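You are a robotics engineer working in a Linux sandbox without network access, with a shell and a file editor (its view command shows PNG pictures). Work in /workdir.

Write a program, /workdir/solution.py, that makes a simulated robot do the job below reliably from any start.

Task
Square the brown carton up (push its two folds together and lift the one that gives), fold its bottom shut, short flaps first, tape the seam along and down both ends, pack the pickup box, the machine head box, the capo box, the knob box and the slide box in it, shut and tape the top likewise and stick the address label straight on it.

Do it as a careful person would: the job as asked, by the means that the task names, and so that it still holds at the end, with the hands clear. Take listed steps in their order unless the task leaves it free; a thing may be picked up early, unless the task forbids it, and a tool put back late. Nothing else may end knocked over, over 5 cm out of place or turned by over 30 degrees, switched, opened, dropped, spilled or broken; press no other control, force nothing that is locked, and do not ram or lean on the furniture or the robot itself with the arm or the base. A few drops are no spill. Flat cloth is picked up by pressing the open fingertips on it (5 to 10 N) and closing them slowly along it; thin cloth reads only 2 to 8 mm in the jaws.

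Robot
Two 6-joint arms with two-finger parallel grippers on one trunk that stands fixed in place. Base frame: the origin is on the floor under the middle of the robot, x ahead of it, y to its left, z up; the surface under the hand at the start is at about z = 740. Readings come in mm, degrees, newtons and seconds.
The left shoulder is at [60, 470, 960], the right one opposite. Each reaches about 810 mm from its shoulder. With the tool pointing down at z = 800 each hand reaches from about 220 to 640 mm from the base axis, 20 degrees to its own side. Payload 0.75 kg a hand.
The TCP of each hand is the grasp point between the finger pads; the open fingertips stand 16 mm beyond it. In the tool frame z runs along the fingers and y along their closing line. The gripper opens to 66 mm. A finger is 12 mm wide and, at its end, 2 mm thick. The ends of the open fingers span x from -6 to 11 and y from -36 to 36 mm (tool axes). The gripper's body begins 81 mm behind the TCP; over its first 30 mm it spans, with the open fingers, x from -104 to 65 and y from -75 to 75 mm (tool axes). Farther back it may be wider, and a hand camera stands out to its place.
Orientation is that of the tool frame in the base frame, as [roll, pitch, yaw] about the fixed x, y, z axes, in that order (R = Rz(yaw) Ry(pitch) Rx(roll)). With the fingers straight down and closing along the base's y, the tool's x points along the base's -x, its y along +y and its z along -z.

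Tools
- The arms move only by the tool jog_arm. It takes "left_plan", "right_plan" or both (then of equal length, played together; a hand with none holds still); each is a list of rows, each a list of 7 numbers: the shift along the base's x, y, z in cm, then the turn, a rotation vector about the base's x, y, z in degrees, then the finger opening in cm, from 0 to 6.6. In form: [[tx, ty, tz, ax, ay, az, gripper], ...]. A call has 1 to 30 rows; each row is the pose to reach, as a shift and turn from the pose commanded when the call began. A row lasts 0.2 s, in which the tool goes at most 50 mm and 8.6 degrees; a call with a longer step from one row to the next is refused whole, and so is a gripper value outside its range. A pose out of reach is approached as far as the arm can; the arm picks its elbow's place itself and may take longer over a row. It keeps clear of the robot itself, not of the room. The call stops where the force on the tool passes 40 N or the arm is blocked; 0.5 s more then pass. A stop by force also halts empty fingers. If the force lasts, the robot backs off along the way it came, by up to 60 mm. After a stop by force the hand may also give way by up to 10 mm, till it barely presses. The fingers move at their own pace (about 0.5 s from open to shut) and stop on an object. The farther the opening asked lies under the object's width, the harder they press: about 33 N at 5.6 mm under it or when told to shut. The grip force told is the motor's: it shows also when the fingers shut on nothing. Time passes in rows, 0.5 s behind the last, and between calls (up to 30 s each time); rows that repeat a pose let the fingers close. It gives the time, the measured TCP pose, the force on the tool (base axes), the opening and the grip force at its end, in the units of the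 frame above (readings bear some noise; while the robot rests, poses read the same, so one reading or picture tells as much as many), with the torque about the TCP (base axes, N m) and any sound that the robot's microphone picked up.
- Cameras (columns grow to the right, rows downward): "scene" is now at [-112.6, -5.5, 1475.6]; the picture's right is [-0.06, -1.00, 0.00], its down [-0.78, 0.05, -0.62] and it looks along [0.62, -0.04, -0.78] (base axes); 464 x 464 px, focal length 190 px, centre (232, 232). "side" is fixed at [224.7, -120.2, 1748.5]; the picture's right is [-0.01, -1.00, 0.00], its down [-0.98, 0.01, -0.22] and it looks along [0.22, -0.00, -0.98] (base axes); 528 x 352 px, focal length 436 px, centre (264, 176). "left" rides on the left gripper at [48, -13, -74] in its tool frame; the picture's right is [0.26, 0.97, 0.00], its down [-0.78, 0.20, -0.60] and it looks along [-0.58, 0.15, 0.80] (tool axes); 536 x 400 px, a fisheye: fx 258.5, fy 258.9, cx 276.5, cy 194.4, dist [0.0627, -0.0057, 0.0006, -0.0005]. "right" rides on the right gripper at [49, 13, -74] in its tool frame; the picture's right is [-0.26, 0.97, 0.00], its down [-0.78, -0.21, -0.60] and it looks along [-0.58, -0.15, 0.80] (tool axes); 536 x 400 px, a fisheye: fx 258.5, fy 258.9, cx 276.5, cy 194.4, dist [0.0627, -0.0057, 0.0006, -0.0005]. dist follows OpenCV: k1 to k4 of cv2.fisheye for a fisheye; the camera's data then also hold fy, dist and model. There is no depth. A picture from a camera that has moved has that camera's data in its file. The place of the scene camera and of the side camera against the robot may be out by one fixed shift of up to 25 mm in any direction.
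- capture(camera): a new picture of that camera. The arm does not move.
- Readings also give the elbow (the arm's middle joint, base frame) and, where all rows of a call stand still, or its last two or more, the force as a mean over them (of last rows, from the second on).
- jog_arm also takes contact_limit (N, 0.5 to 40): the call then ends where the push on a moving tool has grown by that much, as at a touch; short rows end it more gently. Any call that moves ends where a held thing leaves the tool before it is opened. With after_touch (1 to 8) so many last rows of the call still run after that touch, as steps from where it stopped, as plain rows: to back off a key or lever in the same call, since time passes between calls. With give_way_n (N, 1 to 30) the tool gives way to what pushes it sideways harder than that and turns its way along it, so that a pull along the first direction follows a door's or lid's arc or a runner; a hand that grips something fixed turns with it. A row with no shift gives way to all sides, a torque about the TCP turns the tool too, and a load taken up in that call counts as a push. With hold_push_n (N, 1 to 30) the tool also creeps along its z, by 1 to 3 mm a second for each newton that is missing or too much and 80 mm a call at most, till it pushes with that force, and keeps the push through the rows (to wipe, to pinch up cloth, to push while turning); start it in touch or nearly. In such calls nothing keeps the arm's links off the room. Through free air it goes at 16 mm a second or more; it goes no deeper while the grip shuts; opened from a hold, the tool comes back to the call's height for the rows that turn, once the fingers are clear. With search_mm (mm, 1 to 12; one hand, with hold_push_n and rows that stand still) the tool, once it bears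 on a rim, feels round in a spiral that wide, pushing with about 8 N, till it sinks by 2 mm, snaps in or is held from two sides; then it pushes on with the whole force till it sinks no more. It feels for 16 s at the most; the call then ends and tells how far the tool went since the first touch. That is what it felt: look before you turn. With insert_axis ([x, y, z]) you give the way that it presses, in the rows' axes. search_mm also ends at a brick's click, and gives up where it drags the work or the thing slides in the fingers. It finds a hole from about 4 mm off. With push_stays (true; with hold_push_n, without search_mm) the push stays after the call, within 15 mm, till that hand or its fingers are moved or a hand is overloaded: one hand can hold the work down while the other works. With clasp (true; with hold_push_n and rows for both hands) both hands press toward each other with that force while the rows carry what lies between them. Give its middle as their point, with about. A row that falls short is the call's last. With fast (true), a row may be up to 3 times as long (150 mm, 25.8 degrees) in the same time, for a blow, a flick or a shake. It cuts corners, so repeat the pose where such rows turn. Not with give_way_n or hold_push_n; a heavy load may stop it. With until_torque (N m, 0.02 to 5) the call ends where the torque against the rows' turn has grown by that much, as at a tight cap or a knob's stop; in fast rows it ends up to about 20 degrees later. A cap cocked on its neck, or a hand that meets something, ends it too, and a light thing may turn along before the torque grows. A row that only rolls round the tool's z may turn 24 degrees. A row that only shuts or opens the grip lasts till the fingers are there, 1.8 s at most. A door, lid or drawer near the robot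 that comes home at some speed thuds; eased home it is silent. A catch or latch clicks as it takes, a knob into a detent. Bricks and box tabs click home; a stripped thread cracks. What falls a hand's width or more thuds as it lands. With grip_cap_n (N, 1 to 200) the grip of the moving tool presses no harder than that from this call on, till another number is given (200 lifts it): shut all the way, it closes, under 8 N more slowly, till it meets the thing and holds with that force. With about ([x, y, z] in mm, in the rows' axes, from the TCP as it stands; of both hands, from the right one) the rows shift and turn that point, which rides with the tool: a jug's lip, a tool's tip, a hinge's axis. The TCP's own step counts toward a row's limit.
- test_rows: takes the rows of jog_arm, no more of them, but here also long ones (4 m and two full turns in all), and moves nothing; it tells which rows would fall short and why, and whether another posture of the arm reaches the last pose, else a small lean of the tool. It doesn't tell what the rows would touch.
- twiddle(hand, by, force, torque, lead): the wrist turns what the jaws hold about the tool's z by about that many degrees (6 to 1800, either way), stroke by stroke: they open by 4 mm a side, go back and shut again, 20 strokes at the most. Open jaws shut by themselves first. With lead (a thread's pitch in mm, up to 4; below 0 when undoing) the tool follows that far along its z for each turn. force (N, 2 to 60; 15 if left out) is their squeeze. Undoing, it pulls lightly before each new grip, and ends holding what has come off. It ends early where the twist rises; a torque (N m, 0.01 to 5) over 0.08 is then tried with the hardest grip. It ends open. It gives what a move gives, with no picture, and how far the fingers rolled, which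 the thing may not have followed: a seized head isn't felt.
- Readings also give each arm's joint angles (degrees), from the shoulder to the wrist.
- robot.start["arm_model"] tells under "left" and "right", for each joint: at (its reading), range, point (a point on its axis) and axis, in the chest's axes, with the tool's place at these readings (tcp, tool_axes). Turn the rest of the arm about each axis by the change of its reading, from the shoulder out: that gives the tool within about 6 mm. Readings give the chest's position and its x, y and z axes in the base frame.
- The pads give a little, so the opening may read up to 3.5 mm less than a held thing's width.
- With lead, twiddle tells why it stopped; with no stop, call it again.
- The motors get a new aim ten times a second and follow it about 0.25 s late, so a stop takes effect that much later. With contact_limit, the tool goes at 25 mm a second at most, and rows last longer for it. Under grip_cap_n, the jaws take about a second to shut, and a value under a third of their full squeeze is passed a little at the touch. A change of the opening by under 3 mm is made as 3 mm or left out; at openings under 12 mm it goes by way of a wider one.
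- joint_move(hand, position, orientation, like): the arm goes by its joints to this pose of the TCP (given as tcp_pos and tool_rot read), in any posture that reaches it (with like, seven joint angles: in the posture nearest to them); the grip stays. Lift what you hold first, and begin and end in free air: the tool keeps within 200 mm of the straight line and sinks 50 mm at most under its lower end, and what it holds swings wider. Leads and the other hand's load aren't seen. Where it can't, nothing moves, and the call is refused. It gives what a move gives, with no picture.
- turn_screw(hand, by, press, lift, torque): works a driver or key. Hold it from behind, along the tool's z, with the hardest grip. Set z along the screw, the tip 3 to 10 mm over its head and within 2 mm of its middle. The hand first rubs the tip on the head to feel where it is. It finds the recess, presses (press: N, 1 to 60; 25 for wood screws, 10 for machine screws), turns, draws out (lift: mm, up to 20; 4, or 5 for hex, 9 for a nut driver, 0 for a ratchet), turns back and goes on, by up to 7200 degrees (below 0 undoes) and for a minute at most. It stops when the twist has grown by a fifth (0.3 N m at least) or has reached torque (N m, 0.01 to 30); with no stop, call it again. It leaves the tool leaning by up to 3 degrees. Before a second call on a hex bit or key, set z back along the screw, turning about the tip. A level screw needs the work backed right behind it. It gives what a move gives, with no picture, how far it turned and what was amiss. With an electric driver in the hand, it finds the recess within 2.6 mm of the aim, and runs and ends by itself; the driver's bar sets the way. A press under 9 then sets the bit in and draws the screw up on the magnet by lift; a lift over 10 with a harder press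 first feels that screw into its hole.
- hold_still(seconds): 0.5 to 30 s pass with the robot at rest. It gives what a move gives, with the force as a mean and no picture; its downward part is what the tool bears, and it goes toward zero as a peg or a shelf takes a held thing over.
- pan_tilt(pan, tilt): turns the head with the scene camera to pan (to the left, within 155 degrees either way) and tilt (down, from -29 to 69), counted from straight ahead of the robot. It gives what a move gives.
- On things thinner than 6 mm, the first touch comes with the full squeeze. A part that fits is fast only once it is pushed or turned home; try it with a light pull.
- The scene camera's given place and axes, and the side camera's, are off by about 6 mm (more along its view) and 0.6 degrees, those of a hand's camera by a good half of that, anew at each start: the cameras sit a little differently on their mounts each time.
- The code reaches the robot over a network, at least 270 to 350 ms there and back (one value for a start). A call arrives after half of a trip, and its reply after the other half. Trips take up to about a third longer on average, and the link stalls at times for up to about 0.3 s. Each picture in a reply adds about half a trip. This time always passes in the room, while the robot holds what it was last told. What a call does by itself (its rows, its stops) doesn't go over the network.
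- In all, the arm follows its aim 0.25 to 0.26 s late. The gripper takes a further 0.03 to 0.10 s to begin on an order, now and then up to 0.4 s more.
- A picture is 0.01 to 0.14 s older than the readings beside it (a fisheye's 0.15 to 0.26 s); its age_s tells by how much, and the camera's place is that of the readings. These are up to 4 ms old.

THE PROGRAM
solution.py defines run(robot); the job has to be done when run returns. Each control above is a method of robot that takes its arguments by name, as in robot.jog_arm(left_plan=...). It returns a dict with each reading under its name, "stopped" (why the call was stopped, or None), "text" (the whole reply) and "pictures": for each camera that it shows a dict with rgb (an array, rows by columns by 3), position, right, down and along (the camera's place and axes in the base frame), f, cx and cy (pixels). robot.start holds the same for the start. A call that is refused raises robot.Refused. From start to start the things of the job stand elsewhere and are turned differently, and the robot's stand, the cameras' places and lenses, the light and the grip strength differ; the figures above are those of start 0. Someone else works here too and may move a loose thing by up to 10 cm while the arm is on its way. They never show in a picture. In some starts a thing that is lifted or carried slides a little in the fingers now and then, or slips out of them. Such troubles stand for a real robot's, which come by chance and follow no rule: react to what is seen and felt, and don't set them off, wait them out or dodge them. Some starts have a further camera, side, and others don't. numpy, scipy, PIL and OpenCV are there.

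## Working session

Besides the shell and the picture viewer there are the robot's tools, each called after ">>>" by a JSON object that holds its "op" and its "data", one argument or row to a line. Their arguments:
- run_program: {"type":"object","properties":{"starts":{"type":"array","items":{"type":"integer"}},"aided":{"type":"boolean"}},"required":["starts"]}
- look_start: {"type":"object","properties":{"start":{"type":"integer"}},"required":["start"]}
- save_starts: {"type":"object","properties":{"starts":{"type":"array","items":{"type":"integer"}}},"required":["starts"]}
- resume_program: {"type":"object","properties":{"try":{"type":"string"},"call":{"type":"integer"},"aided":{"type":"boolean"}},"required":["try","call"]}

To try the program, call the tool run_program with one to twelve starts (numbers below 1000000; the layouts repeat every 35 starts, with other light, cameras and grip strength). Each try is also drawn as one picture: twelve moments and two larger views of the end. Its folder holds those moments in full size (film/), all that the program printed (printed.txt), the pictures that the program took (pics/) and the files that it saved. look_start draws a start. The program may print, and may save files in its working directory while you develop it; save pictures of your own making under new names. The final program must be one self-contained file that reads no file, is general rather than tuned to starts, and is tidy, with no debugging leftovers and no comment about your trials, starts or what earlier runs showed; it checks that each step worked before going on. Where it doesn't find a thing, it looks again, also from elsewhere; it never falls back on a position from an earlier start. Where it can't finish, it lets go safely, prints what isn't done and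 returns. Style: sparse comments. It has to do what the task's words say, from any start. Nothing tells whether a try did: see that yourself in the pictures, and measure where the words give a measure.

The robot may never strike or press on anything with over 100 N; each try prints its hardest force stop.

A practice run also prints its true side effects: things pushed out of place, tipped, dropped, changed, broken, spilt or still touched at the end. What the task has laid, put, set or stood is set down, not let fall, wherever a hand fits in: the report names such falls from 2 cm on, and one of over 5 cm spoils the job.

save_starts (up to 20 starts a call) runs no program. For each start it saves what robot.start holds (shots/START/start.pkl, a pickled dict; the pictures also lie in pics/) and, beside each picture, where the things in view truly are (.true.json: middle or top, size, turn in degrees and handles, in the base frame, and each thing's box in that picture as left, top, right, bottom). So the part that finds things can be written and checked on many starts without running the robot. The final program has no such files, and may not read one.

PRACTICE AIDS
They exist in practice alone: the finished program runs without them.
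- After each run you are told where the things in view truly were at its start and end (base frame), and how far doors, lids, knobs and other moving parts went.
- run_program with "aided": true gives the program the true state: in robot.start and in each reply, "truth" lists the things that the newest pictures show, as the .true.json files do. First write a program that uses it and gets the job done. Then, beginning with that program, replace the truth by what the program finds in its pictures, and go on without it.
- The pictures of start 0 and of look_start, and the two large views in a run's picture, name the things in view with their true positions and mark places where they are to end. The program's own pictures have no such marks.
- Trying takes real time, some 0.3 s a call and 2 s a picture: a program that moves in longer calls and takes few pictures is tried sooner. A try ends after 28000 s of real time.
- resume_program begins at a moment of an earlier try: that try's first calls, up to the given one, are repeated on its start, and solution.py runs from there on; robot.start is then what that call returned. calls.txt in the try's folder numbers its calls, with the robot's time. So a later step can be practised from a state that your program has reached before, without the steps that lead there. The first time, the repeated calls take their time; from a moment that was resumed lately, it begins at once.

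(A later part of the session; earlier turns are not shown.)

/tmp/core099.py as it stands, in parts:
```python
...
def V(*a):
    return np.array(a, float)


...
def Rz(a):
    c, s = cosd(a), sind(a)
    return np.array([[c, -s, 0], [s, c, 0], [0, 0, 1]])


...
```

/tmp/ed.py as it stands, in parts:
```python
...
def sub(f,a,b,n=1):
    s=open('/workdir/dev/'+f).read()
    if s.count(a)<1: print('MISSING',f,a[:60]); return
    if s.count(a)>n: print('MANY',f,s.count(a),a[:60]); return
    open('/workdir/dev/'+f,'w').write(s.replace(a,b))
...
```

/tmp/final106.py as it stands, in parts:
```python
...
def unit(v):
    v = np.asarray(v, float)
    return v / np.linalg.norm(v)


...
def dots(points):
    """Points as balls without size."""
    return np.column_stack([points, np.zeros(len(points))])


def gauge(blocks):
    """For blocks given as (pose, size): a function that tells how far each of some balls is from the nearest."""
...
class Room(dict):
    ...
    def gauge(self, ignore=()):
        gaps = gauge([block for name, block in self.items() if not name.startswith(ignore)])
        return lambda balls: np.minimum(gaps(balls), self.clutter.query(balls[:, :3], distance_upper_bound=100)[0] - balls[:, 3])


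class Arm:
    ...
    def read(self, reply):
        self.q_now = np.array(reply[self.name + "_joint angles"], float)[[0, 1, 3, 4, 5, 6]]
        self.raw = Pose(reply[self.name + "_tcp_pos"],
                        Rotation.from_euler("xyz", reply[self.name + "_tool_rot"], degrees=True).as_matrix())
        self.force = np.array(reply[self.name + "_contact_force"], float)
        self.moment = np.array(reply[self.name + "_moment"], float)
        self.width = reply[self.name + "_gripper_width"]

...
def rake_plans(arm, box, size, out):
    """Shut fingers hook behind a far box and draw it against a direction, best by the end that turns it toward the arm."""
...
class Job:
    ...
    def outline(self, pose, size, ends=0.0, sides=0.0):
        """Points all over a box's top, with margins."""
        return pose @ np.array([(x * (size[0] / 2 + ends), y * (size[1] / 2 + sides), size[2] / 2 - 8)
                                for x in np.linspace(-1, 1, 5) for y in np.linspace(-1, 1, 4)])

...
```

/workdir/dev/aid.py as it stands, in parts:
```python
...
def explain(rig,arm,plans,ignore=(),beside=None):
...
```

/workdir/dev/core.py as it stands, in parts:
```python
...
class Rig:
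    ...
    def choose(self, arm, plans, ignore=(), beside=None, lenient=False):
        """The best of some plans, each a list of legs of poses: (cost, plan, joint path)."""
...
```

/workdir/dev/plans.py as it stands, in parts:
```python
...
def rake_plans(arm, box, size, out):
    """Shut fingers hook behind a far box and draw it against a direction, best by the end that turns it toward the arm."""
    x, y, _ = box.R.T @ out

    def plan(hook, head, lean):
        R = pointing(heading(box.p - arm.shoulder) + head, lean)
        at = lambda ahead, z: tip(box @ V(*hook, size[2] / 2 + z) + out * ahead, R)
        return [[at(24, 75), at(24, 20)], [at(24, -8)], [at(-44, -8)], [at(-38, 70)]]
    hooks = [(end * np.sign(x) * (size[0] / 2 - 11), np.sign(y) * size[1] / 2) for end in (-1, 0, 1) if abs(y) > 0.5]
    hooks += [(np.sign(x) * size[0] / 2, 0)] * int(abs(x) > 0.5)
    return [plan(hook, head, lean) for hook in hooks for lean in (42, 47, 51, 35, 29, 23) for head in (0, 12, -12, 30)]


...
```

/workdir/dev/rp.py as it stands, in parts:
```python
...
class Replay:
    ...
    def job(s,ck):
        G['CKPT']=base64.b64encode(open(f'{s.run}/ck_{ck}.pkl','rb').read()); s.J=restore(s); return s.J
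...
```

```bash
cd /workdir; awk '/===== 5/,/snap/' runs/106_start33/log.txt | /tmp/f 150 | grep -v "^TEXT" | cut -c1-140 | tail -42; grep -n "def note" -A28 dev/aid.py | head -60
```

```text
===== 5 tape the bottom t 1157.8 call 576
 see gun #579 74/0 [ 466.9 -449.9 769. ] 14 err[1.9 1.1 0. ] 0.5 
begin fetch_gun right 11.9 [2] 252 [-12.9 1.2 147.5 124.1 24.1 35. ]
 see gun #585 123/1 [ 466.5 -450.5 769. ] 15 err[1.5 0.5 0. ] 0.7 
 see gun #590 102/0 [ 466.5 -450.6 769. ] 15 err[1.5 0.4 0. ] 0.7 
gun gripped #592 r e[-1.1 0.3 0.3] F[-2. -2.8 4.3] w22 | C[319, -233, 871] yaw-58 tilt90 fbf=53 ftf=1.5 lbf=88.8 lw=87.6 rbf=88.7 
hoisted #594 r e[-1.6 -0.6 -1.9] F[-0.1 -0. -6.5] w22 | C[319, -233, 871] yaw-58 tilt90 bbf=45.7 fbf=53 lbf=88.8 lw=87.6 rbf=88.7 
begin start_tape right 4.5 [0] 1 [ -5.7 1.3 82.6 36.9 70.4 -36.6]
 see gun #600 216/58 [ 525.6 -405.4 1087.4] 113 err[-0.4 -2.4 -0.6] 1.5 [2.9 2.4]
 see carton #600 84/19 [ 387. -193.1 922. ] -57 S skew 88(87.6) flaps [90. 89. 53. 31.]([88.8, 88.7, 53.0, 45.7]) err[-2.8 -1.2] 1.0
begin start_tape left 2.0 [6] 18 [ 65.7 40.8 47.9 -10.5 40.7 7.3]
span #605 l e[ 5. -2.7 32.9] F[ 1.4 -0.6 14.8] w66 | C[319, -233, 871] yaw-58 tilt90 bbf=90 fbf=89.4 lbf=89.7 lw=87.6 rbf=89.7 
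 see carton #609 74/3 [ 388.4 -192.9 922. ] -57 S skew 87(87.6) flaps [90. 90. 91. 91.]([89.7, 89.7, 89.6, 90.0]) err[-1.6 -0.7] 0.7
tape #614 r e[10.3 -2.7 0.7] F[ 6.2 -0. -7.5] w24 roller[116.2 -3.1 -37.4] 1rip | C[319, -233, 871] yaw-58 tilt90 bbf=90.1 fbf=89.7 lbf=89.8
tape #615 r e[10.1 -3. 0.2] F[ 6.4 0.4 -7.6] w24 roller[115.9 -3.7 -8.9] 2rip | C[319, -233, 871] yaw-58 tilt90 bbf=90.1 fbf=89.8 lbf=89.8 l
tape #616 r e[ 1.5 -2.5 1.6] F[-1.5 -4.4 -6. ] w23 roller[119.9 -3.3 4.5] 2rip | C[319, -233, 871] yaw-58 tilt90 bbf=90.1 fbf=89.8 lbf=89.8 
tape #617 r e[ 0.3 -1.1 1.6] F[-2.1 -3.6 -6.2] w22 roller[125.8 -1.5 15. ] 2rip | C[319, -233, 871] yaw-58 tilt90 bbf=90.1 fbf=89.8 lbf=89.8
tape #618 r e[ 0.7 0. -0.2] F[-0.2 0.6 -6.7] w22 roller[122.3 -1.1 21.5] 2rip | C[319, -233, 871] yaw-58 tilt90 bbf=90.2 fbf=89.9 lbf=89.9 l
tape #619 r e[ 0.6 -0.7 0.3] F[ 3.4 4.9 -2. ] w22 roller[113.1 -0.5 20.7] 2rip | C[319, -233, 871] yaw-58 tilt90 bbf=90.2 fbf=89.9 lbf=89.9 
tape #620 r e[-2.3 -1.1 12.6] F[3.7 3.1 4.1] w22 roller[103.3 4.1 15.8] 3rip | C[319, -233, 871] yaw-58 tilt90 bbf=90.3 fbf=90.3 lbf=90 lw=8
tape #621 r e[ 0.2 -1.6 11.2] F[2.2 5.1 3.9] w22 roller[30.2 4.2 15.1] 5rip | C[319, -233, 871] yaw-58 tilt90 bbf=90.3 fbf=90.3 lbf=90 lw=87
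begin run_tape left 9.8 [20] 108 [ 44.4 42.9 57.6 58.4 62.1 -90.6]
 see carton #627 65/9 [ 387.8 -192.6 922. ] -58 S skew 88(87.6) flaps [91. 90. 83. 90.]([90.0, 90.0, 90.3, 90.2]) err[-2.1 -0.6] -0.1
begin run_tape left 5.8 [20] 108 [ 44.2 43.6 56.3 58.2 63.2 -90.6]
steady #631 l e[ 4.7 -0.3 24.6] F[-1.3 0.6 14.3] w22 | C[319, -233, 871] yaw-58 tilt90 bbf=90.2 btf=1.8 fbf=90.3 lbf=90 lw=87.6 
tape #633 r e[ 2.9 -0.5 13.6] F[ 2.6 -3.2 2.8] w22 roller[-36.5 6.2 16.8] 8rip | C[319, -233, 871] yaw-58 tilt90 bbf=90.2 btf=1.8 fbf=90.3 l
tape #634 r e[2. 0.4 8.3] F[ 4.7 -3.8 -1.5] w22 roller[-97.1 2.6 11.7] 11rip | C[319, -233, 871] yaw-58 tilt90 bbf=90.3 btf=1.8 fbf=90.3 lbf
tape #635 r e[-0. -1.9 5.7] F[ 7.3 -4.2 -2. ] w22 roller[-121.6 -0.9 9.2] 12rip | C[319, -233, 871] yaw-58 tilt90 bbf=90.3 btf=1.7 fbf=90.3 
tape #636 r e[ 0.1 -2.2 1.5] F[ 8.6 -4.9 -5.9] w22 roller[-142.9 -2.1 0.9] 12rip | C[319, -233, 871] yaw-58 tilt90 bbf=90.3 btf=1.7 fbf=90.3
tape #637 r e[-1.6 -3.3 -1.1] F[ 6.3 -4.4 -5.2] w22 roller[-134.7 -3.2 -3.8] 12rip | C[319, -233, 871] yaw-58 tilt90 bbf=90.3 btf=1.7 fbf=90
tape #638 r e[-4.6 -4.6 0.9] F[-13.4 5.9 -3.5] w22 roller[-130.3 -2.9 -5.8] 12rip | C[319, -233, 871] yaw-58 tilt90 bbf=90.3 btf=1.7 fbf=90.
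tape #639 r e[-6.8 -5. 1.9] F[-14.8 5.3 -3.4] w23 roller[-123.7 -1.9 -9.5] 13rip | C[319, -233, 871] yaw-58 tilt90 bbf=90.3 btf=1.7 fbf=90.3
tape #640 r e[-7.8 -5.2 2.4] F[-16. 4.8 -3.5] w23 roller[-123.3 -1.5 -9.5] 13rip | C[319, -233, 871] yaw-58 tilt90 bbf=90.3 btf=1.7 fbf=90.3
tape #641 r e[-9. -5.6 6.4] F[-4. -1. -5.6] w24 roller[-123.3 -1.5 -20.7] 1rip | C[319, -233, 871] yaw-57 tilt90 bbf=90.3 btf=1.7 fbf=90.2 l
tape #642 r e[-8.5 -6.1 0.5] F[-6.8 -0.5 -2.4] w24 roller[-118.7 -1.7 -45. ] 1rip | C[325, -238, 871] yaw-56 tilt90 bbf=90.2 btf=1.2 fbf=90.
tape #643 r e[-1.4 -2.8 0.4] F[ 8.8 -4.1 -5.2] w23 roller[-153.5 -4.3 -42.3] 1rip | C[325, -238, 871] yaw-56 tilt90 bbf=90.2 btf=1.2 fbf=90.
STOP stopped in row 5 (right hand): the arm was blocked; the commanded pose is now the measured one []
tape #644 r e[-0.1 -0.2 0.5] F[ 4.5 -2.4 -3.4] w23 roller[-148. -8.9 -87.1] 1rip | C[325, -238, 871] yaw-56 tilt90 bbf=90.2 btf=1.2 fbf=90.2
```

```bash
cd /workdir; grep -h "^gun down" runs/10[0-6]_start*/log.txt runs/09[5-9]_start*/log.txt | cut -c1-70 | head -50; grep -c "STOP" runs/106_start*/log.txt; grep -h "STOP" runs/106_start*/log.txt | cut -c1-110 | sort | uniq -c | sort -rn | head -20
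```

```text
gun down #511 r e[-0.2  0.1  4. ] F[-3.6 -3.4 15.4] w22  | C[309, -233
gun down #568 r e[0.5 2.5 3.2] F[-3.9 -1.1  2.4] w22  | C[330, -240, 8
gun down #1081 r e[0.2 1.8 1.7] F[-3.8 -1.2  2.8] w22  | C[439, -122, 
gun down #421 r e[2.  1.9 3.9] F[-3.1 -1.9  2.8] w22  | C[329, -236, 8
gun down #953 r e[1.7 3.1 3. ] F[-3.1 -1.3  2.1] w22  | C[443, -128, 7
gun down #481 r e[-1.9  0.8 -0. ] F[-3.7 -1.7  3.3] w22  | C[308, -233
gun down #1051 r e[1.6 2.3 1. ] F[-1.9 -1.7  2.9] w22  | C[419, -134, 
gun down #492 r e[ 0.2 -1.1  4.3] F[-5.7 -2.2  6.3] w22  | C[332, -248
gun down #1060 r e[1.4 1.2 3.9] F[-5.7 -1.2  5. ] w22  | C[431, -133, 
gun down #405 r e[3.2 3.2 1.6] F[-2.3 -4.5  8.5] w22  | C[317, -230, 8
gun down #479 r e[-0.6  2.4  3.1] F[-4.9 -0.2  1.1] w22  | C[317, -228
gun down #441 r e[ 2.3 -0.4  6.2] F[-5.9 -1.6  5.4] w22  | C[329, -232
gun down #457 r e[-0.6  1.5  1.9] F[-2.3 -0.9  3.1] w22  | C[318, -227
gun down #1004 r e[0.6 0.4 2.1] F[-4.1 -2.   3.3] w22  | C[440, -117, 
gun down #524 r e[2.5 3.3 4.4] F[-4.4 -1.9  4.4] w22  | C[306, -234, 8
gun down #1036 r e[0.3 2.2 4.2] F[-6.2 -1.2  5.4] w22  | C[434, -134, 
gun down #423 r e[0.1 3.7 2.3] F[-4.7 -1.3  2.7] w22  | C[321, -225, 8
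gun down #985 r e[0.5 0.2 1.6] F[-3.1 -2.1  2.3] w22  | C[432, -122, 7
gun down #493 r e[-0.6  1.2  3.2] F[-2.2 -3.5  3.4] w22  | C[311, -224
gun down #1205 r e[1.8 2.1 2.3] F[-2.2 -3.   1.9] w22  | C[444, -138, 
gun down #419 r e[-0.   2.3  2.9] F[-3.4 -3.1  3.2] w22  | C[311, -236
gun down #508 r e[-1.   1.7  2.4] F[-3.3 -3.4  3.4] w22  | C[316, -235
gun down #594 r e[2.5 2.  3.8] F[-3.4 -2.1  3. ] w22  | C[321, -233, 8
gun down #1113 r e[0.4 0.5 2. ] F[-0.2 -1.5  6.8] w22  | C[438, -131, 
gun down #398 r e[1.8 2.2 2.2] F[-3.3 -1.2  5.4] w22  | C[327, -236, 8
gun down #391 r e[-1.   1.8  2.4] F[-3.3 -2.6  3.3] w22  | C[320, -238
gun down #938 r e[1.3 3.2 3.5] F[-6.4 -7.3 13. ] w22  | C[429, -127, 7
gun down #666 r e[3.6 1.8 7.4] F[-5.  -4.4 14.6] w22  | C[309, -239, 8
gun down #1189 r e[2.1 2.6 1.9] F[-4.7 -2.4  6.5] w22  | C[427, -135, 
gun down #1291 r e[4.5 4.4 3.8] F[-1.5 -1.3  2.1] w22  | C[427, -135, 
gun down #429 r e[3.9 3.4 3.3] F[-2.  -1.8  3.4] w22  | C[311, -227, 8
gun down #985 r e[1.1 2.  3.3] F[-2.3 -2.4 10.5] w22  | C[443, -127, 7
gun down #544 r e[1.8 1.5 4. ] F[-4.  -2.6  6.2] w22  | C[335, -256, 8
gun down #1098 r e[1.7 3.  3.8] F[-4.7 -2.5  8.3] w22  | C[439, -139, 
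gun down #421 r e[ 3.3 -0.3  3.4] F[-3.8  0.1  4.6] w22  | C[317, -228
gun down #925 r e[ 2.3 -1.1  2.8] F[-4.9 -1.   5.5] w22  | C[437, -125
gun down #687 r e[ 1.3 -0.3  4.8] F[-5.2 -3.8 27.2] w22  | C[317, -235
gun down #787 r e[3.6 2.6 5. ] F[-2.5 -2.6  6.5] w22  | C[317, -235, 8
gun down #1429 r e[-1.2  0.   5.1] F[-4.8 -4.1 10.9] w22  | C[443, -13
gun down #448 r e[0.5 2.1 2.3] F[-3.  -0.3  5.7] w22  | C[313, -230, 8
gun down #1023 r e[4.1 3.3 2.1] F[-2.1 -0.9  2.5] w22  | C[431, -137, 
gun down #499 r e[-0.4  0.9  1.7] F[-3.9 -2.5  4. ] w22  | C[314, -237
gun down #1023 r e[2.4 1.8 8.4] F[-5.  -3.3  9.5] w22  | C[316, -233, 
gun down #1603 r e[4.1 4.1 4.9] F[-4.3 -1.9  2.8] w22  | C[426, -131, 
gun down #929 r e[2.2 1.1 1.8] F[-4.6 -0.4  8.7] w22  | C[320, -232, 8
gun down #1018 r e[-1.  -0.   2.5] F[-5.3 -0.8  6.9] w22  | C[332, -23
gun down #632 r e[-1.4 -0.2  1.5] F[-7.2 -5.6 14.1] w22  | C[317, -228
gun down #1154 r e[-0.5  0.3  1.5] F[-4.1 -2.1  3. ] w22  | C[442, -12
gun down #1222 r e[0.8 2.  2.5] F[-3.1 -2.1  1.3] w22  | C[443, -122, 
gun down #1346 r e[-0.8 -1.8  3.6] F[-8.3 -9.7 22.5] w22  | C[446, -13
runs/106_start0/log.txt:1
runs/106_start13/log.txt:1
runs/106_start14/log.txt:4
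runs/106_start17/log.txt:3
runs/106_start2/log.txt:1
runs/106_start26/log.txt:1
runs/106_start3/log.txt:1
runs/106_start33/log.txt:8
runs/106_start4/log.txt:2
runs/106_start6/log.txt:3
runs/106_start7/log.txt:2
runs/106_start8/log.txt:1
      7 STOP stopped in row 4 (right hand): the held thing left the tool; the commanded pose is now the measured one [
      3 STOP stopped in row 5 (left hand): the held thing left the tool; the commanded pose is now the measured one []
      2 STOP stopped in row 6 (right hand): the held thing left the tool; the commanded pose is now the measured one [
      2 STOP stopped in row 5 (right hand): the arm was blocked; the commanded pose is now the measured one []
      2 STOP stopped in row 3 (right hand): the held thing left the tool; the commanded pose is now the measured one [
      1 STOP stopped in row 9 (right hand): the held thing left the tool; the commanded pose is now the measured one [
      1 STOP stopped in row 8 (right hand): the force on the tool passed its limit at 40 N (the readings are from afte
      1 STOP stopped in row 5 (right hand): the held thing left the tool; the commanded pose is now the measured one [
      1 STOP stopped in row 30 (right hand): the held thing left the tool; the commanded pose is now the measured one 
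      1 STOP stopped in row 25 (right hand): the force on the tool passed its limit at 42 N (the readings are from aft
      1 STOP stopped in row 2 (right hand): the held thing left the tool; the commanded pose is now the measured one [
      1 STOP stopped in row 2 (right hand): the force on the tool passed its limit at 49 N (the readings are from afte
      1 STOP stopped in row 2 (right hand): the force on the tool passed its limit at 44 N (the readings are from afte
      1 STOP stopped in row 2 (right hand): the force on the tool passed its limit at 41 N (the readings are from afte
      1 STOP stopped in row 2 (right hand): the force on the tool passed its limit at 40 N (the readings are from afte
      1 STOP stopped in row 18 (right hand): the held thing left the tool; the commanded pose is now the measured one 
      1 STOP stopped in row 10 (right hand): the force on the tool passed its limit at 40 N (the readings are from aft
```

```bash
cd /workdir; for f in runs/106_start*/log.txt; do grep -H -B2 -A2 -E "STOP.*(blocked|row (8|10|25).*force)" $f | /tmp/f 175 | sed 's/runs.106_//; s/.log.txt//'; done | head -60
```

```text
start14-TEXT 1106 stops so far: 1, the hardest at 42 N
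start14-TEXT 1106 stopped in row 25 (right hand): the force on the tool passed its limit at 42 N (the readings are from after the stop); the commanded pose is
start14:STOP stopped in row 25 (right hand): the force on the tool passed its limit at 42 N (the readings are from after the stop); the commanded pose is now 
start33-TEXT 405 stops so far: 1, the hardest at 40 N
start33-TEXT 405 stopped in row 8 (right hand): the force on the tool passed its limit at 40 N (the readings are from after the stop); the commanded pose is n
start33:STOP stopped in row 8 (right hand): the force on the tool passed its limit at 40 N (the readings are from after the stop); the commanded pose is now t
start33-MISHAP stopped in row 8 (right hand): the force on the tool passed its limit at 40 N (the readings are from after the stop); the commanded pose is now
--
start33-begin approach right 4.5 [1] 3 [ 6.4 14.3 139.9 -95.7 -41.6 37. ]
start33-felt #441 r e[0.2 0.9 6.5] F[17.2 -8.3 27.1] w66 | C[440, 4, 742] yaw-105 lw=2 
start33:STOP stopped in row 10 (right hand): the force on the tool passed its limit at 40 N (the readings are from after the stop); the commanded pose is now 
start33-MISHAP stopped in row 10 (right hand): the force on the tool passed its limit at 40 N (the readings are from after the stop); the commanded pose is no
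--
start33-tape #643 r e[-1.4 -2.8 0.4] F[ 8.8 -4.1 -5.2] w23 roller[-153.5 -4.3 -42.3] 1rip | C[325, -238, 871] yaw-56 tilt90 bbf=90.2 btf=1.2 fbf=90.2 lbf
start33-TEXT 644 stopped in row 5 (right hand): the arm was blocked; the commanded pose is now the measured one
start33:STOP stopped in row 5 (right hand): the arm was blocked; the commanded pose is now the measured one []
start33-tape #644 r e[-0.1 -0.2 0.5] F[ 4.5 -2.4 -3.4] w23 roller[-148. -8.9 -87.1] 1rip | C[325, -238, 871] yaw-56 tilt90 bbf=90.2 btf=1.2 fbf=90.2 lbf
start33-TEXT 646 heard: snap
start4-TEXT 985 stops so far: 1
start4-TEXT 985 stopped in row 5 (right hand): the arm was blocked; the commanded pose is now the measured one
start4:STOP stopped in row 5 (right hand): the arm was blocked; the commanded pose is now the measured one []
start4-tape #985 r e[-0.4 -0. 0.8] F[ 6.3 -3.3 -4. ] w22 roller[-140.9 -11.5 -82.3] 3rip snap | C[440, -117, 792] yaw-53 tilt90 btf=90.1 ftf=90.3 ltf=90 l
start4-tape #987 r e[ -2.9 -3.3 -17.4] F[-1.4 1.6 -5.2] w22 roller[-184.8 -5.1 66.4] 3rip snapsnap | C[440, -117, 792] yaw-53 tilt90 btf=90.1 ftf=90.2 l
```

```bash
cd /workdir; grep -E "^site|relocate|rake|in the way|MISH|=====" runs/106_start2/log.txt | cut -c1-220 | head -60; grep -E "see (pickup|machine|capo|knob|slide)" runs/106_start2/log.txt | tail -5 | cut -c1-150; cat runs/106_start2/printed.txt | tail -5
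```

```text
===== 0 find the things t 0.0 call 0
===== 1 make room t 126.3 call 49
site standing 16 [ 378. -182.  740.] -52 68
site lying 22 [ 452. -170.  740.] -66 58
site flat 30 [370. -40. 740.] -104 45
in the way ['knob box', 'machine head box', 'capo box'] [('knob box', array([671.5, 134.2, 754. ]), 43)]
relocate machine head box left [447.2 277.4 756. ] [420. 310. 756.] 0.0
in the way ['knob box', 'capo box'] [('knob box', array([671. , 134.3, 754. ]), 44)]
relocate capo box left [372.4 114.4 753. ] [330. 355. 753.] 29.999999999999996
in the way ['knob box', 'pickup box'] [('knob box', array([671.1, 134.3, 754. ]), 44)]
relocate pickup box left [320.5 260.1 759. ] [315. 265. 759.] 0.0
in the way ['knob box'] [('knob box', array([671.8, 132.9, 754. ]), 43)]
in the way ['knob box'] [('knob box', array([671.7, 133.9, 754. ]), 44)]
in the way ['knob box'] [('knob box', array([671.5, 134.3, 754. ]), 43)]
in the way ['knob box'] [('knob box', array([671.6, 134.2, 754. ]), 44)]
===== 2 square the carton up t 349.5 call 181
in the way ['knob box'] [('knob box', array([671.7, 134.1, 754. ]), 43)]
in the way ['knob box'] [('knob box', array([671.3, 134. , 754. ]), 43)]
===== 3 stand it bottom up t 495.8 call 260
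in the way ['knob box'] [('knob box', array([671.6, 133.9, 754. ]), 44)]
in the way ['knob box'] [('knob box', array([671.5, 133.7, 754. ]), 43)]
===== 4 fold the bottom shut t 535.2 call 279
in the way [] []
in the way [] []
===== 5 tape the bottom t 614.1 call 314
===== 6 turn it on its side t 802.5 call 413
in the way [] []
in the way [] []
===== 7 stand it upright t 842.3 call 432
in the way [] []
in the way [] []
===== 8 spread the flaps t 882.0 call 452
in the way [] []
in the way [] []
===== 9 pack the boxes t 913.2 call 470
relocate pickup box left [314.5 266.4 759. ] [285.  10. 759.] 0.0
relocate machine head box left [420.2 309.9 756. ] [285.  10. 756.] 0.0
relocate capo box left [333.  358.3 753. ] [285.  10. 753.] 90.0
  see capo box #650 89/1 [284.   10.1 753. ] 91 err[ 6.  -3.9  0. ] -0.4 [78. 42. 26.]
  see capo box #657 88/0 [284.   10.3 753. ] 91 err[ 6.  -3.7  0. ] -0.3 [78. 42. 26.]
  see capo box #667 67/0 [ 330.6 -139.2  956.8] -53 err[ 4.6 -3.2 -1.2] -0.5 [2.8 0.4]
  see slide box #682 33/1 [541.  138.8 756. ] 30 err[ 5.  -3.2  0. ] -0.1 [72. 32. 32.]
  see knob box #682 38/0 [672.4 133.8 754. ] 45 err[ 6.4 -5.2  0. ] 2.3 [56. 40. 28.]
TROUBLE 9 the knob box is out of reach
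```

```bash
cd /workdir; cat dev/moved.py | head -20; python3 dev/moved.py 106_start2 | head; head -8 runs/106_start2/log.txt | cut -c1-250; cat dev/rp.py; sed -n 140,194p dev/core.py
```

```text
# moved.py run : when did things move (by truth in captures)
import sys,glob,pickle,numpy as np
for name in sys.argv[1:]:
  for run in sorted(glob.glob('/workdir/runs/'+name+'*')):
    f=open(run+'/looks.pkl','rb'); last={}; out=[]
    while True:
        try: n,c,R,T=pickle.load(f)
        except EOFError: break
        for t in T or []:
            k=t['name']
            if not (k.endswith('box') or k in('red tape gun','label feeder')): continue
            now=(np.array(t['centre']),t['yaw'],n)
            if k in last and now[0][2]<780 and last[k][0][2]<780:
                d=np.linalg.norm(now[0]-last[k][0]); a=abs((now[1]-last[k][1]+180)%360-180)
                if (d>2.5 or a>2.5) and ('box' not in k or d<45): out.append(f"{k.split()[-2]}#{last[k][2]}-{n}:{d:.0f}mm/{a:.0f}")
            last[k]=now
    print(run.split('/')[-1],*out[:10])
106_start2
106_start26
===== 0 find the things t 0.0 call 0
begin aim right 2.6 [0] 20 [ -23.    -8.8   99.5   32.1  102.9 -103.8]
begin aim left 1.2 [0] 20 [ 31.4  -1.   99.8  39.6  64.3 -67.6]
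begin aim right 1.3 [0] 20 [ -23.    -8.8   99.5   32.1  102.9 -103.8]
stock 0.97 [(518, 40), (175, 16), (175, 49), (324, 0), (452, 1), (301, 0), (433, 8)]
CHECKPOINT 1 49
===== 1 make room t 126.3 call 49
  see carton #53 326/1 [417.3 -56.  740. ] -86 L skew 2(2.0) flaps [-0.  0.  0. -0.]([0.0, -0.0, 0.0, 0.0]) err[ 5.5 -3.9] -0.9
# offline replay helpers
import sys,glob,pickle,json,runpy,base64,os,numpy as np,cv2
from PIL import Image
os.chdir('/tmp/dry')
G=runpy.run_path('/tmp/dry/solution.py')['run'].__globals__; globals().update(G)
class Replay:
    Refused=Exception
    def __init__(s,name):
        s.run=sorted(glob.glob('/workdir/runs/'+name+'*'))[0]; f=open(s.run+'/looks.pkl','rb'); L=[]
        while True:
            try: L.append(pickle.load(f))
            except EOFError: break
        P=sorted(glob.glob(s.run+'/pics/*.png'),key=lambda p:(int(p.split('/')[-1].split('_')[0]),p)); P=[p for p in P if '/000_' not in p]
        s.L={l[0]:(*l[1:],p) for l,p in zip(L[::-1],P[::-1])}; s.start={}
    def job(s,ck):
        G['CKPT']=base64.b64encode(open(f'{s.run}/ck_{ck}.pkl','rb').read()); s.J=restore(s); return s.J
    def capture(s,camera):
        c,R,T,p=s.L[s.at]; d=json.load(open(p[:-3]+'json')); d['rgb']=np.array(Image.open(p).convert('RGB'))
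        return {'pictures':{c:d}}
    def views(s,*ns):
        out=[]; s.T={}
        for n in ns:
            s.at=n; c,R,T,p=s.L[n]
            if R:
                for a in s.J.rig.arms: a.read(R); a.q=a.q_now
            s.T.update({t['name']:t for t in T or []}); out+=s.J.eyes.see(c)
        return out
    def batch(s,n):
        ns=[n]
        while ns[0]-1 in s.L and s.L[ns[0]-1][0] not in [s.L[k][0] for k in ns]: ns.insert(0,ns[0]-1)
        return s.views(*ns)
PAL=np.array([(60,110,70),(150,110,60),(255,140,0),(220,0,0),(255,255,0),(0,80,255),(0,255,0),(235,235,235),(20,20,20),(120,0,140)],np.uint8)
def draw(views,shapes=(),at=None,half=110,kinds=True,size=400,both=False):
    rows=[]
    for mode in ((0,1) if both else (int(kinds),)):
      ims=[]
      for v in views:
        im=PAL[v.kind] if mode else np.clip(v.colour*np.array([90,110,85]),0,255).astype(np.uint8)
        c=v.project(at) if at is not None else np.array(im.shape[1::-1])/2; h=half*(v.zoom(at) if at is not None else 1); k=size/2/h
        M=np.array([[k,0,size/2-k*c[0]],[0,k,size/2-k*c[1]]]); im=cv2.warpAffine(im,M,(size,size),flags=cv2.INTER_NEAREST if mode else cv2.INTER_CUBIC)
        for faces,col in zip(shapes,[(0,255,255),(255,0,255),(255,255,255)]):
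            p,al=edge_points(faces); px=(v.project(p-al/2)-c)*k+size/2; m=np.zeros((size,size),np.uint8)
            for poly in px.reshape(len(faces),-1,2): cv2.fillPoly(m,[np.round(poly).astype(np.int32)],1)
            cv2.drawContours(im,cv2.findContours(m,cv2.RETR_LIST,cv2.CHAIN_APPROX_NONE)[0],-1,col,1)
        ims.append(im)
      rows.append(np.hstack(ims))
    Image.fromarray(np.vstack(rows)).save('/workdir/v/a.png')
    ahead, low = unit(R[:, 2] * V(1, 1, 0)), corners[:, 2].min()
    return Pose(point - EZ * low - ahead * (corners[corners[:, 2] < low + 12] @ ahead).max(), R)


# ---------------------------------------------------------------- arms

UPPER, FORE, HAND, CRANK = 305.85, 300.0, 199.8, 11.23
Q_LOW, Q_HIGH = V(-173, -102, 26, -172, -102, -171), V(173, 71, 175, 172, 123, 171)
SAG = V(0, 0.567, 0.245, 2.19, 1.02, 3.0)
STICTION = V(0.19, 0.45, 0.32, 0.15, 0.26, 0.3)
HAND_BALLS = np.array([[0, 0, -160, 42], [0, 0, -120, 42], [0, 50, -96, 34], [0, -50, -96, 34], [-83, 0, -125, 34],
                       [-45, 0, -110, 26], [52, 0, -76, 22], [0, 0, -55, 34], [0, 0, -22, 18], [2, 0, 6, 10]], float)


def clearance(a, b):
    return (np.linalg.norm(a[:, None, :3] - b[None, :, :3], axis=2) - a[:, None, 3] - b[None, :, 3]).min()


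def finger_balls(tool, opening):
    points = [(0, side * (opening / 2 + out), z) for side in (1, -1) for out, z in ((2, 10), (7, -8), (10, -28), (15, -52))]
    return np.column_stack([tool @ np.array(points), [5, 9, 13, 17] * 2])


def dense(poses, step=25.0, swing=6.0):
    out = poses[:1]
    for a, b in zip(poses, poses[1:]):
        count = max(1, int(np.ceil(max(np.divide(a.gap(b), (step, swing))))))
        out += [a.toward(b, (i + 1) / count) for i in range(count)]
    return out


def dots(points):
    """Points as balls without size."""
    return np.column_stack([points, np.zeros(len(points))])


def gauge(blocks):
    """For blocks given as (pose, size): a function that tells how far each of some balls is from the nearest."""
    p, R, half = (np.array(a) for a in zip(*((pose.p, pose.R, np.divide(size, 2)) for pose, size in blocks)))

    def gaps(balls):
        d = np.abs((balls[None, :, :3] - p[:, None]) @ R) - half[:, None]
        return (np.linalg.norm(np.maximum(d, 0), axis=2) + np.minimum(d.max(2), 0)).min(0) - balls[:, 3]
    return gaps


class Room(dict):
    """What the arms must keep off: named blocks, and points that fill all else that stands on the table."""

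    def __init__(self):
        super().__init__(table=(Pose((500, 0, TABLE - 100)), (1400, 3000, 200)),
                         stand=(Pose((-130, 0, 730)), (600, 1400, 200)), mast=(Pose((-130, 0, 1200)), (120, 120, 800)))
        self.clutter = cKDTree(np.zeros((1, 3)))

    def gauge(self, ignore=()):
```

View /workdir/runs/106_start2/film.png

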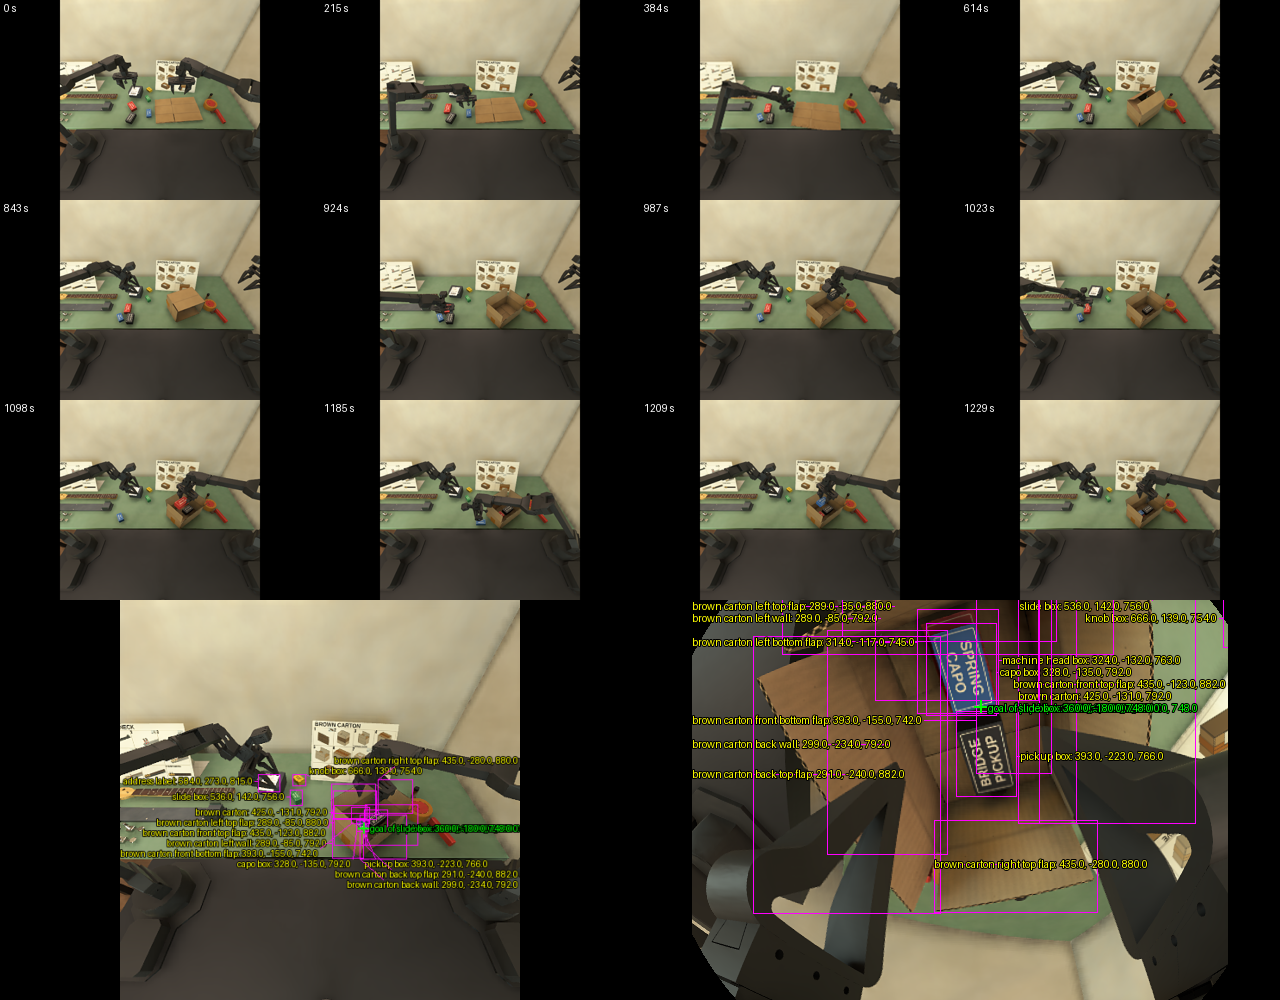

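```bash
cd /workdir; cat dev/mk.sh; grep -n "def explain" -A25 dev/aid.py; bash dev/mk.sh stub.py >/dev/null; cat > /tmp/r1.py <<'EOF'
exec(open('/workdir/dev/rp.py').read())
R=Replay('106_start2'); J=R.job(9); rig=J.rig; name='knob box'
box,size=J.eyes.boxes[name],J.eyes.sizes[name]
print({k:(v[0].p.round(),round(v[0].yaw),np.round(v[1])) for k,v in J.room.items()})
for swerve in (0,30,-30,55,-55):
  for arm in rig.arms:
    out = Rz(swerve) @ unit((box.p - arm.shoulder) * V(1, 1, 0))
    ahead = J.outline(box - out * 55, size)
    print(swerve,arm.name,round(J.room.gauge(('table',name))(dots(ahead)).min()), explain(rig,arm,rake_plans(arm,box,size,out),('table',name)))
EOF
python3 /tmp/r1.py 2>&1 | cut -c1-700 | head -30
```

```text
#!/bin/bash
# mk.sh [-c ckpt.pkl,ckpt.pkl] [-l last | -l +count] files...
cd /workdir/dev; CK=None; LAST=99
if [ "$1" = "-c" ]; then CK="["; for f in ${2//,/ }; do CK="$CK'$(base64 -w0 /workdir/$f)',"; python3 -c "import pickle;print('$f: resume at call',pickle.load(open('/workdir/$f','rb')))"; done; CK="$CK]"; shift; shift; fi
if [ "$1" = "-l" ]; then LAST=$2; shift; shift; fi
(cat core.py aid.py; echo "CKPT=$CK; LAST='$LAST'"; cat things.py sight.py eyes.py plans.py job.py "$@") > ../solution.py; python3 -m py_compile ../solution.py; cp ../solution.py /tmp/dry/
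104:def explain(rig,arm,plans,ignore=(),beside=None):
105-    out=[]
106-    for plan in plans:
107-        poses=dense(sum(plan,[])); rs=[]
108-        for first in arm.postures(poses[0]):
109-            path=arm.follow(poses,first)
110-            if path is None:
111-                k=next(i for i in range(len(poses)) if arm.follow(poses[:i+1],first) is None); rs.append((-50,f'follow{k}/{len(poses)}'+('far' if np.linalg.norm(poses[k].p-poses[k].R[:,2]*HAND-arm.shoulder)>603 else ''))); continue
112-            Q=np.array(path); B=[arm.balls(q) for q in path]; A=np.vstack(B); g={n:gauge([b])(A).min() for n,b in rig.room.items() if not n.startswith(ignore)}
113-            g['clutter']=(rig.room.clutter.query(A[:,:3])[0]-A[:,3]).min(); g['elbow']=min(map(arm.elbow_room,B)); S=np.minimum(Q-Q_LOW,Q_HIGH-Q).min(0); g[f'q{S.argmin()}']=S.min()-8; g['jerk']=21-np.abs(np.diff(Q,axis=0)).max(initial=0)
114-            if beside is not None: g['arm']=clearance(A,beside)+10
115-            k=min(g,key=g.get); rs.append((g[k],f'{k}{g[k]:.0f}'))
116-        out.append(max(rs,default=(-99,'far' if np.linalg.norm(poses[0].p-poses[0].R[:,2]*HAND-arm.shoulder)>603 else 'limits')))
117-    return ' '.join(dict.fromkeys(s for _,s in sorted(out,reverse=True)))[:200]
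{'table': (array([500.,   0., 640.]), 0, array([1400, 3000,  200])), 'stand': (array([-130.,    0.,  730.]), 0, array([ 600, 1400,  200])), 'mast': (array([-130.,    0., 1200.]), 0, array([120, 120, 800])), 'wall': (array([ 300., -845., 1000.]), 0, array([2000,  200, 1000])), 'carton': (array([ 367., -181.,  832.]), -53, array([258., 211., 184.])), 'feeder': (array([605., 265., 778.]), -8, array([142, 120,  76])), 'knob box': (array([671., 134., 754.]), 44, array([56., 40., 28.])), 'slide box': (array([540., 139., 756.]), 30, array([72., 32., 32.])), 'machine head box': (array([420., 310., 756.]), 1, array([96., 52., 32.])), 'capo box': (array([332., 358., 753.]), 32, array([78., 42., 26.]))
0 left 7 q1-7 feeder-12 feeder-14 feeder-17 feeder-20 feeder-21 feeder-34 follow8/13 follow5/13 follow3/13 follow2/13 limits far
0 right 46 far
30 left 14 q1-6 feeder-7 q1-7 q1-8 slide box-9 feeder-12 feeder-14 slide box-17 feeder-18 feeder-20 feeder-22 feeder-23 feeder-41 feeder-42 feeder-43 follow8/13 follow5/13 follow4/13 follow3/13 follow2/13 limits
30 right 19 far
-30 left -16 feeder-7 feeder-14 feeder-16 feeder-18 feeder-19 feeder-20 feeder-24 feeder-25 feeder-26 feeder-32 feeder-38 feeder-39 follow8/13 follow5/13 follow4/13 follow3/13 follow2/13 feeder-52 far
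-30 right 24 far
55 left 35 feeder-14 feeder-15 feeder-16 feeder-20 feeder-32 feeder-33 feeder-44 follow8/13 follow5/13 feeder-52 feeder-53 limits far
55 right 8 far
-55 left -7 q1-3 feeder-7 feeder-10 feeder-13 feeder-14 feeder-16 feeder-17 feeder-18 feeder-19 feeder-20 feeder-24 feeder-25 feeder-27 feeder-28 feeder-32 feeder-34 feeder-36 feeder-37 feeder-38 feeder-40 feeder
-55 right 6 far
```

```bash
cd /workdir; cp dev/job.py /tmp/job106.py; cp dev/plans.py /tmp/plans106.py; cp dev/eyes.py /tmp/eyes106.py; cp dev/core.py /tmp/core106.py; cat /tmp/ed.py; cat > /tmp/e1.py <<'EOF'
exec(open('/tmp/ed.py').read())
sub('plans.py','''    """Shut fingers hook behind a far box and draw it against a direction, best by the end that turns it toward the arm."""''',
'''    """Shut fingers hook behind a far box and draw it against a direction, best by the end that turns it toward the arm.
    Where they don't get behind it, they bear on its top."""''')
sub('plans.py','''    hooks += [(np.sign(x) * size[0] / 2, 0)] * int(abs(x) > 0.5)
''','''    hooks += [(np.sign(x) * size[0] / 2, 0)] * int(abs(x) > 0.5) + [(-28 * x, -28 * y)]
''')
EOF
python3 /tmp/e1.py; bash dev/mk.sh stub.py >/dev/null; cat >> /tmp/r1.py <<'EOF'
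for gone in (0,1):
  if gone: del J.room['slide box']
  for swerve in (0,30,-30,55,-55):
    arm=rig.left; out = Rz(swerve) @ unit((box.p - arm.shoulder) * V(1, 1, 0)); P=rake_plans(arm,box,size,out); c,p,_=rig.choose(arm,P,('table',name))
    print(gone,swerve,c,p and [i for i,q in enumerate(P) if q is p],len(P))
EOF
python3 /tmp/r1.py 2>&1 | cut -c1-200 | tail -20
```

```text
import sys
def sub(f,a,b,n=1):
    s=open('/workdir/dev/'+f).read()
    if s.count(a)<1: print('MISSING',f,a[:60]); return
    if s.count(a)>n: print('MANY',f,s.count(a),a[:60]); return
    open('/workdir/dev/'+f,'w').write(s.replace(a,b))
def between(f,a,z,b):
    s=open('/workdir/dev/'+f).read(); i=s.index(a); j=s.index(z,i+len(a)) if z else len(s)
    open('/workdir/dev/'+f,'w').write(s[:i]+b+s[j:])
0 left 7 q1-4 feeder-5 feeder-7 q1-7 feeder-12 feeder-14 feeder-17 feeder-18 feeder-19 feeder-20 feeder-21 feeder-23 feeder-30 feeder-33 feeder-34 feeder-35 follow8/13 follow5/13 follow3/13 follow2/13
0 right 46 far
30 left 14 slide box1 q11 q1-1 q1-3 q1-4 q1-5 q1-6 feeder-7 q1-7 q1-8 feeder-9 slide box-9 feeder-12 feeder-14 feeder-15 feeder-16 slide box-17 feeder-18 feeder-20 feeder-22 feeder-23 feeder-41 feeder
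30 right 19 far
-30 left -16 feeder-7 feeder-14 feeder-16 feeder-18 feeder-19 feeder-20 feeder-21 feeder-22 feeder-24 feeder-25 feeder-26 feeder-28 feeder-32 feeder-36 feeder-37 feeder-38 feeder-39 feeder-44 follow8/
-30 right 24 far
55 left 35 q12 q11 q1-1 q1-3 q1-5 feeder-7 feeder-8 slide box-9 feeder-10 feeder-13 feeder-14 feeder-15 feeder-16 slide box-16 feeder-20 feeder-32 feeder-33 feeder-44 follow8/13 follow6/13 follow5/13 
55 right 8 far
-55 left -7 q1-3 feeder-7 feeder-10 feeder-13 feeder-14 feeder-16 feeder-17 feeder-18 feeder-19 feeder-20 feeder-24 feeder-25 feeder-27 feeder-28 feeder-29 feeder-32 feeder-33 feeder-34 feeder-35 feed
-55 right 6 far
0 0 62.022410398178955 [89] 96
0 30 39.56197854618827 [108] 120
0 -30 inf None 96
0 55 26.072728878625924 [37] 48
0 -55 45.44640303049189 [85] 120
1 0 62.022410398178955 [89] 96
1 30 34.71843130692521 [99] 120
1 -30 inf None 96
1 55 19.629585032326844 [27] 48
1 -55 45.44640303049189 [85] 120
```

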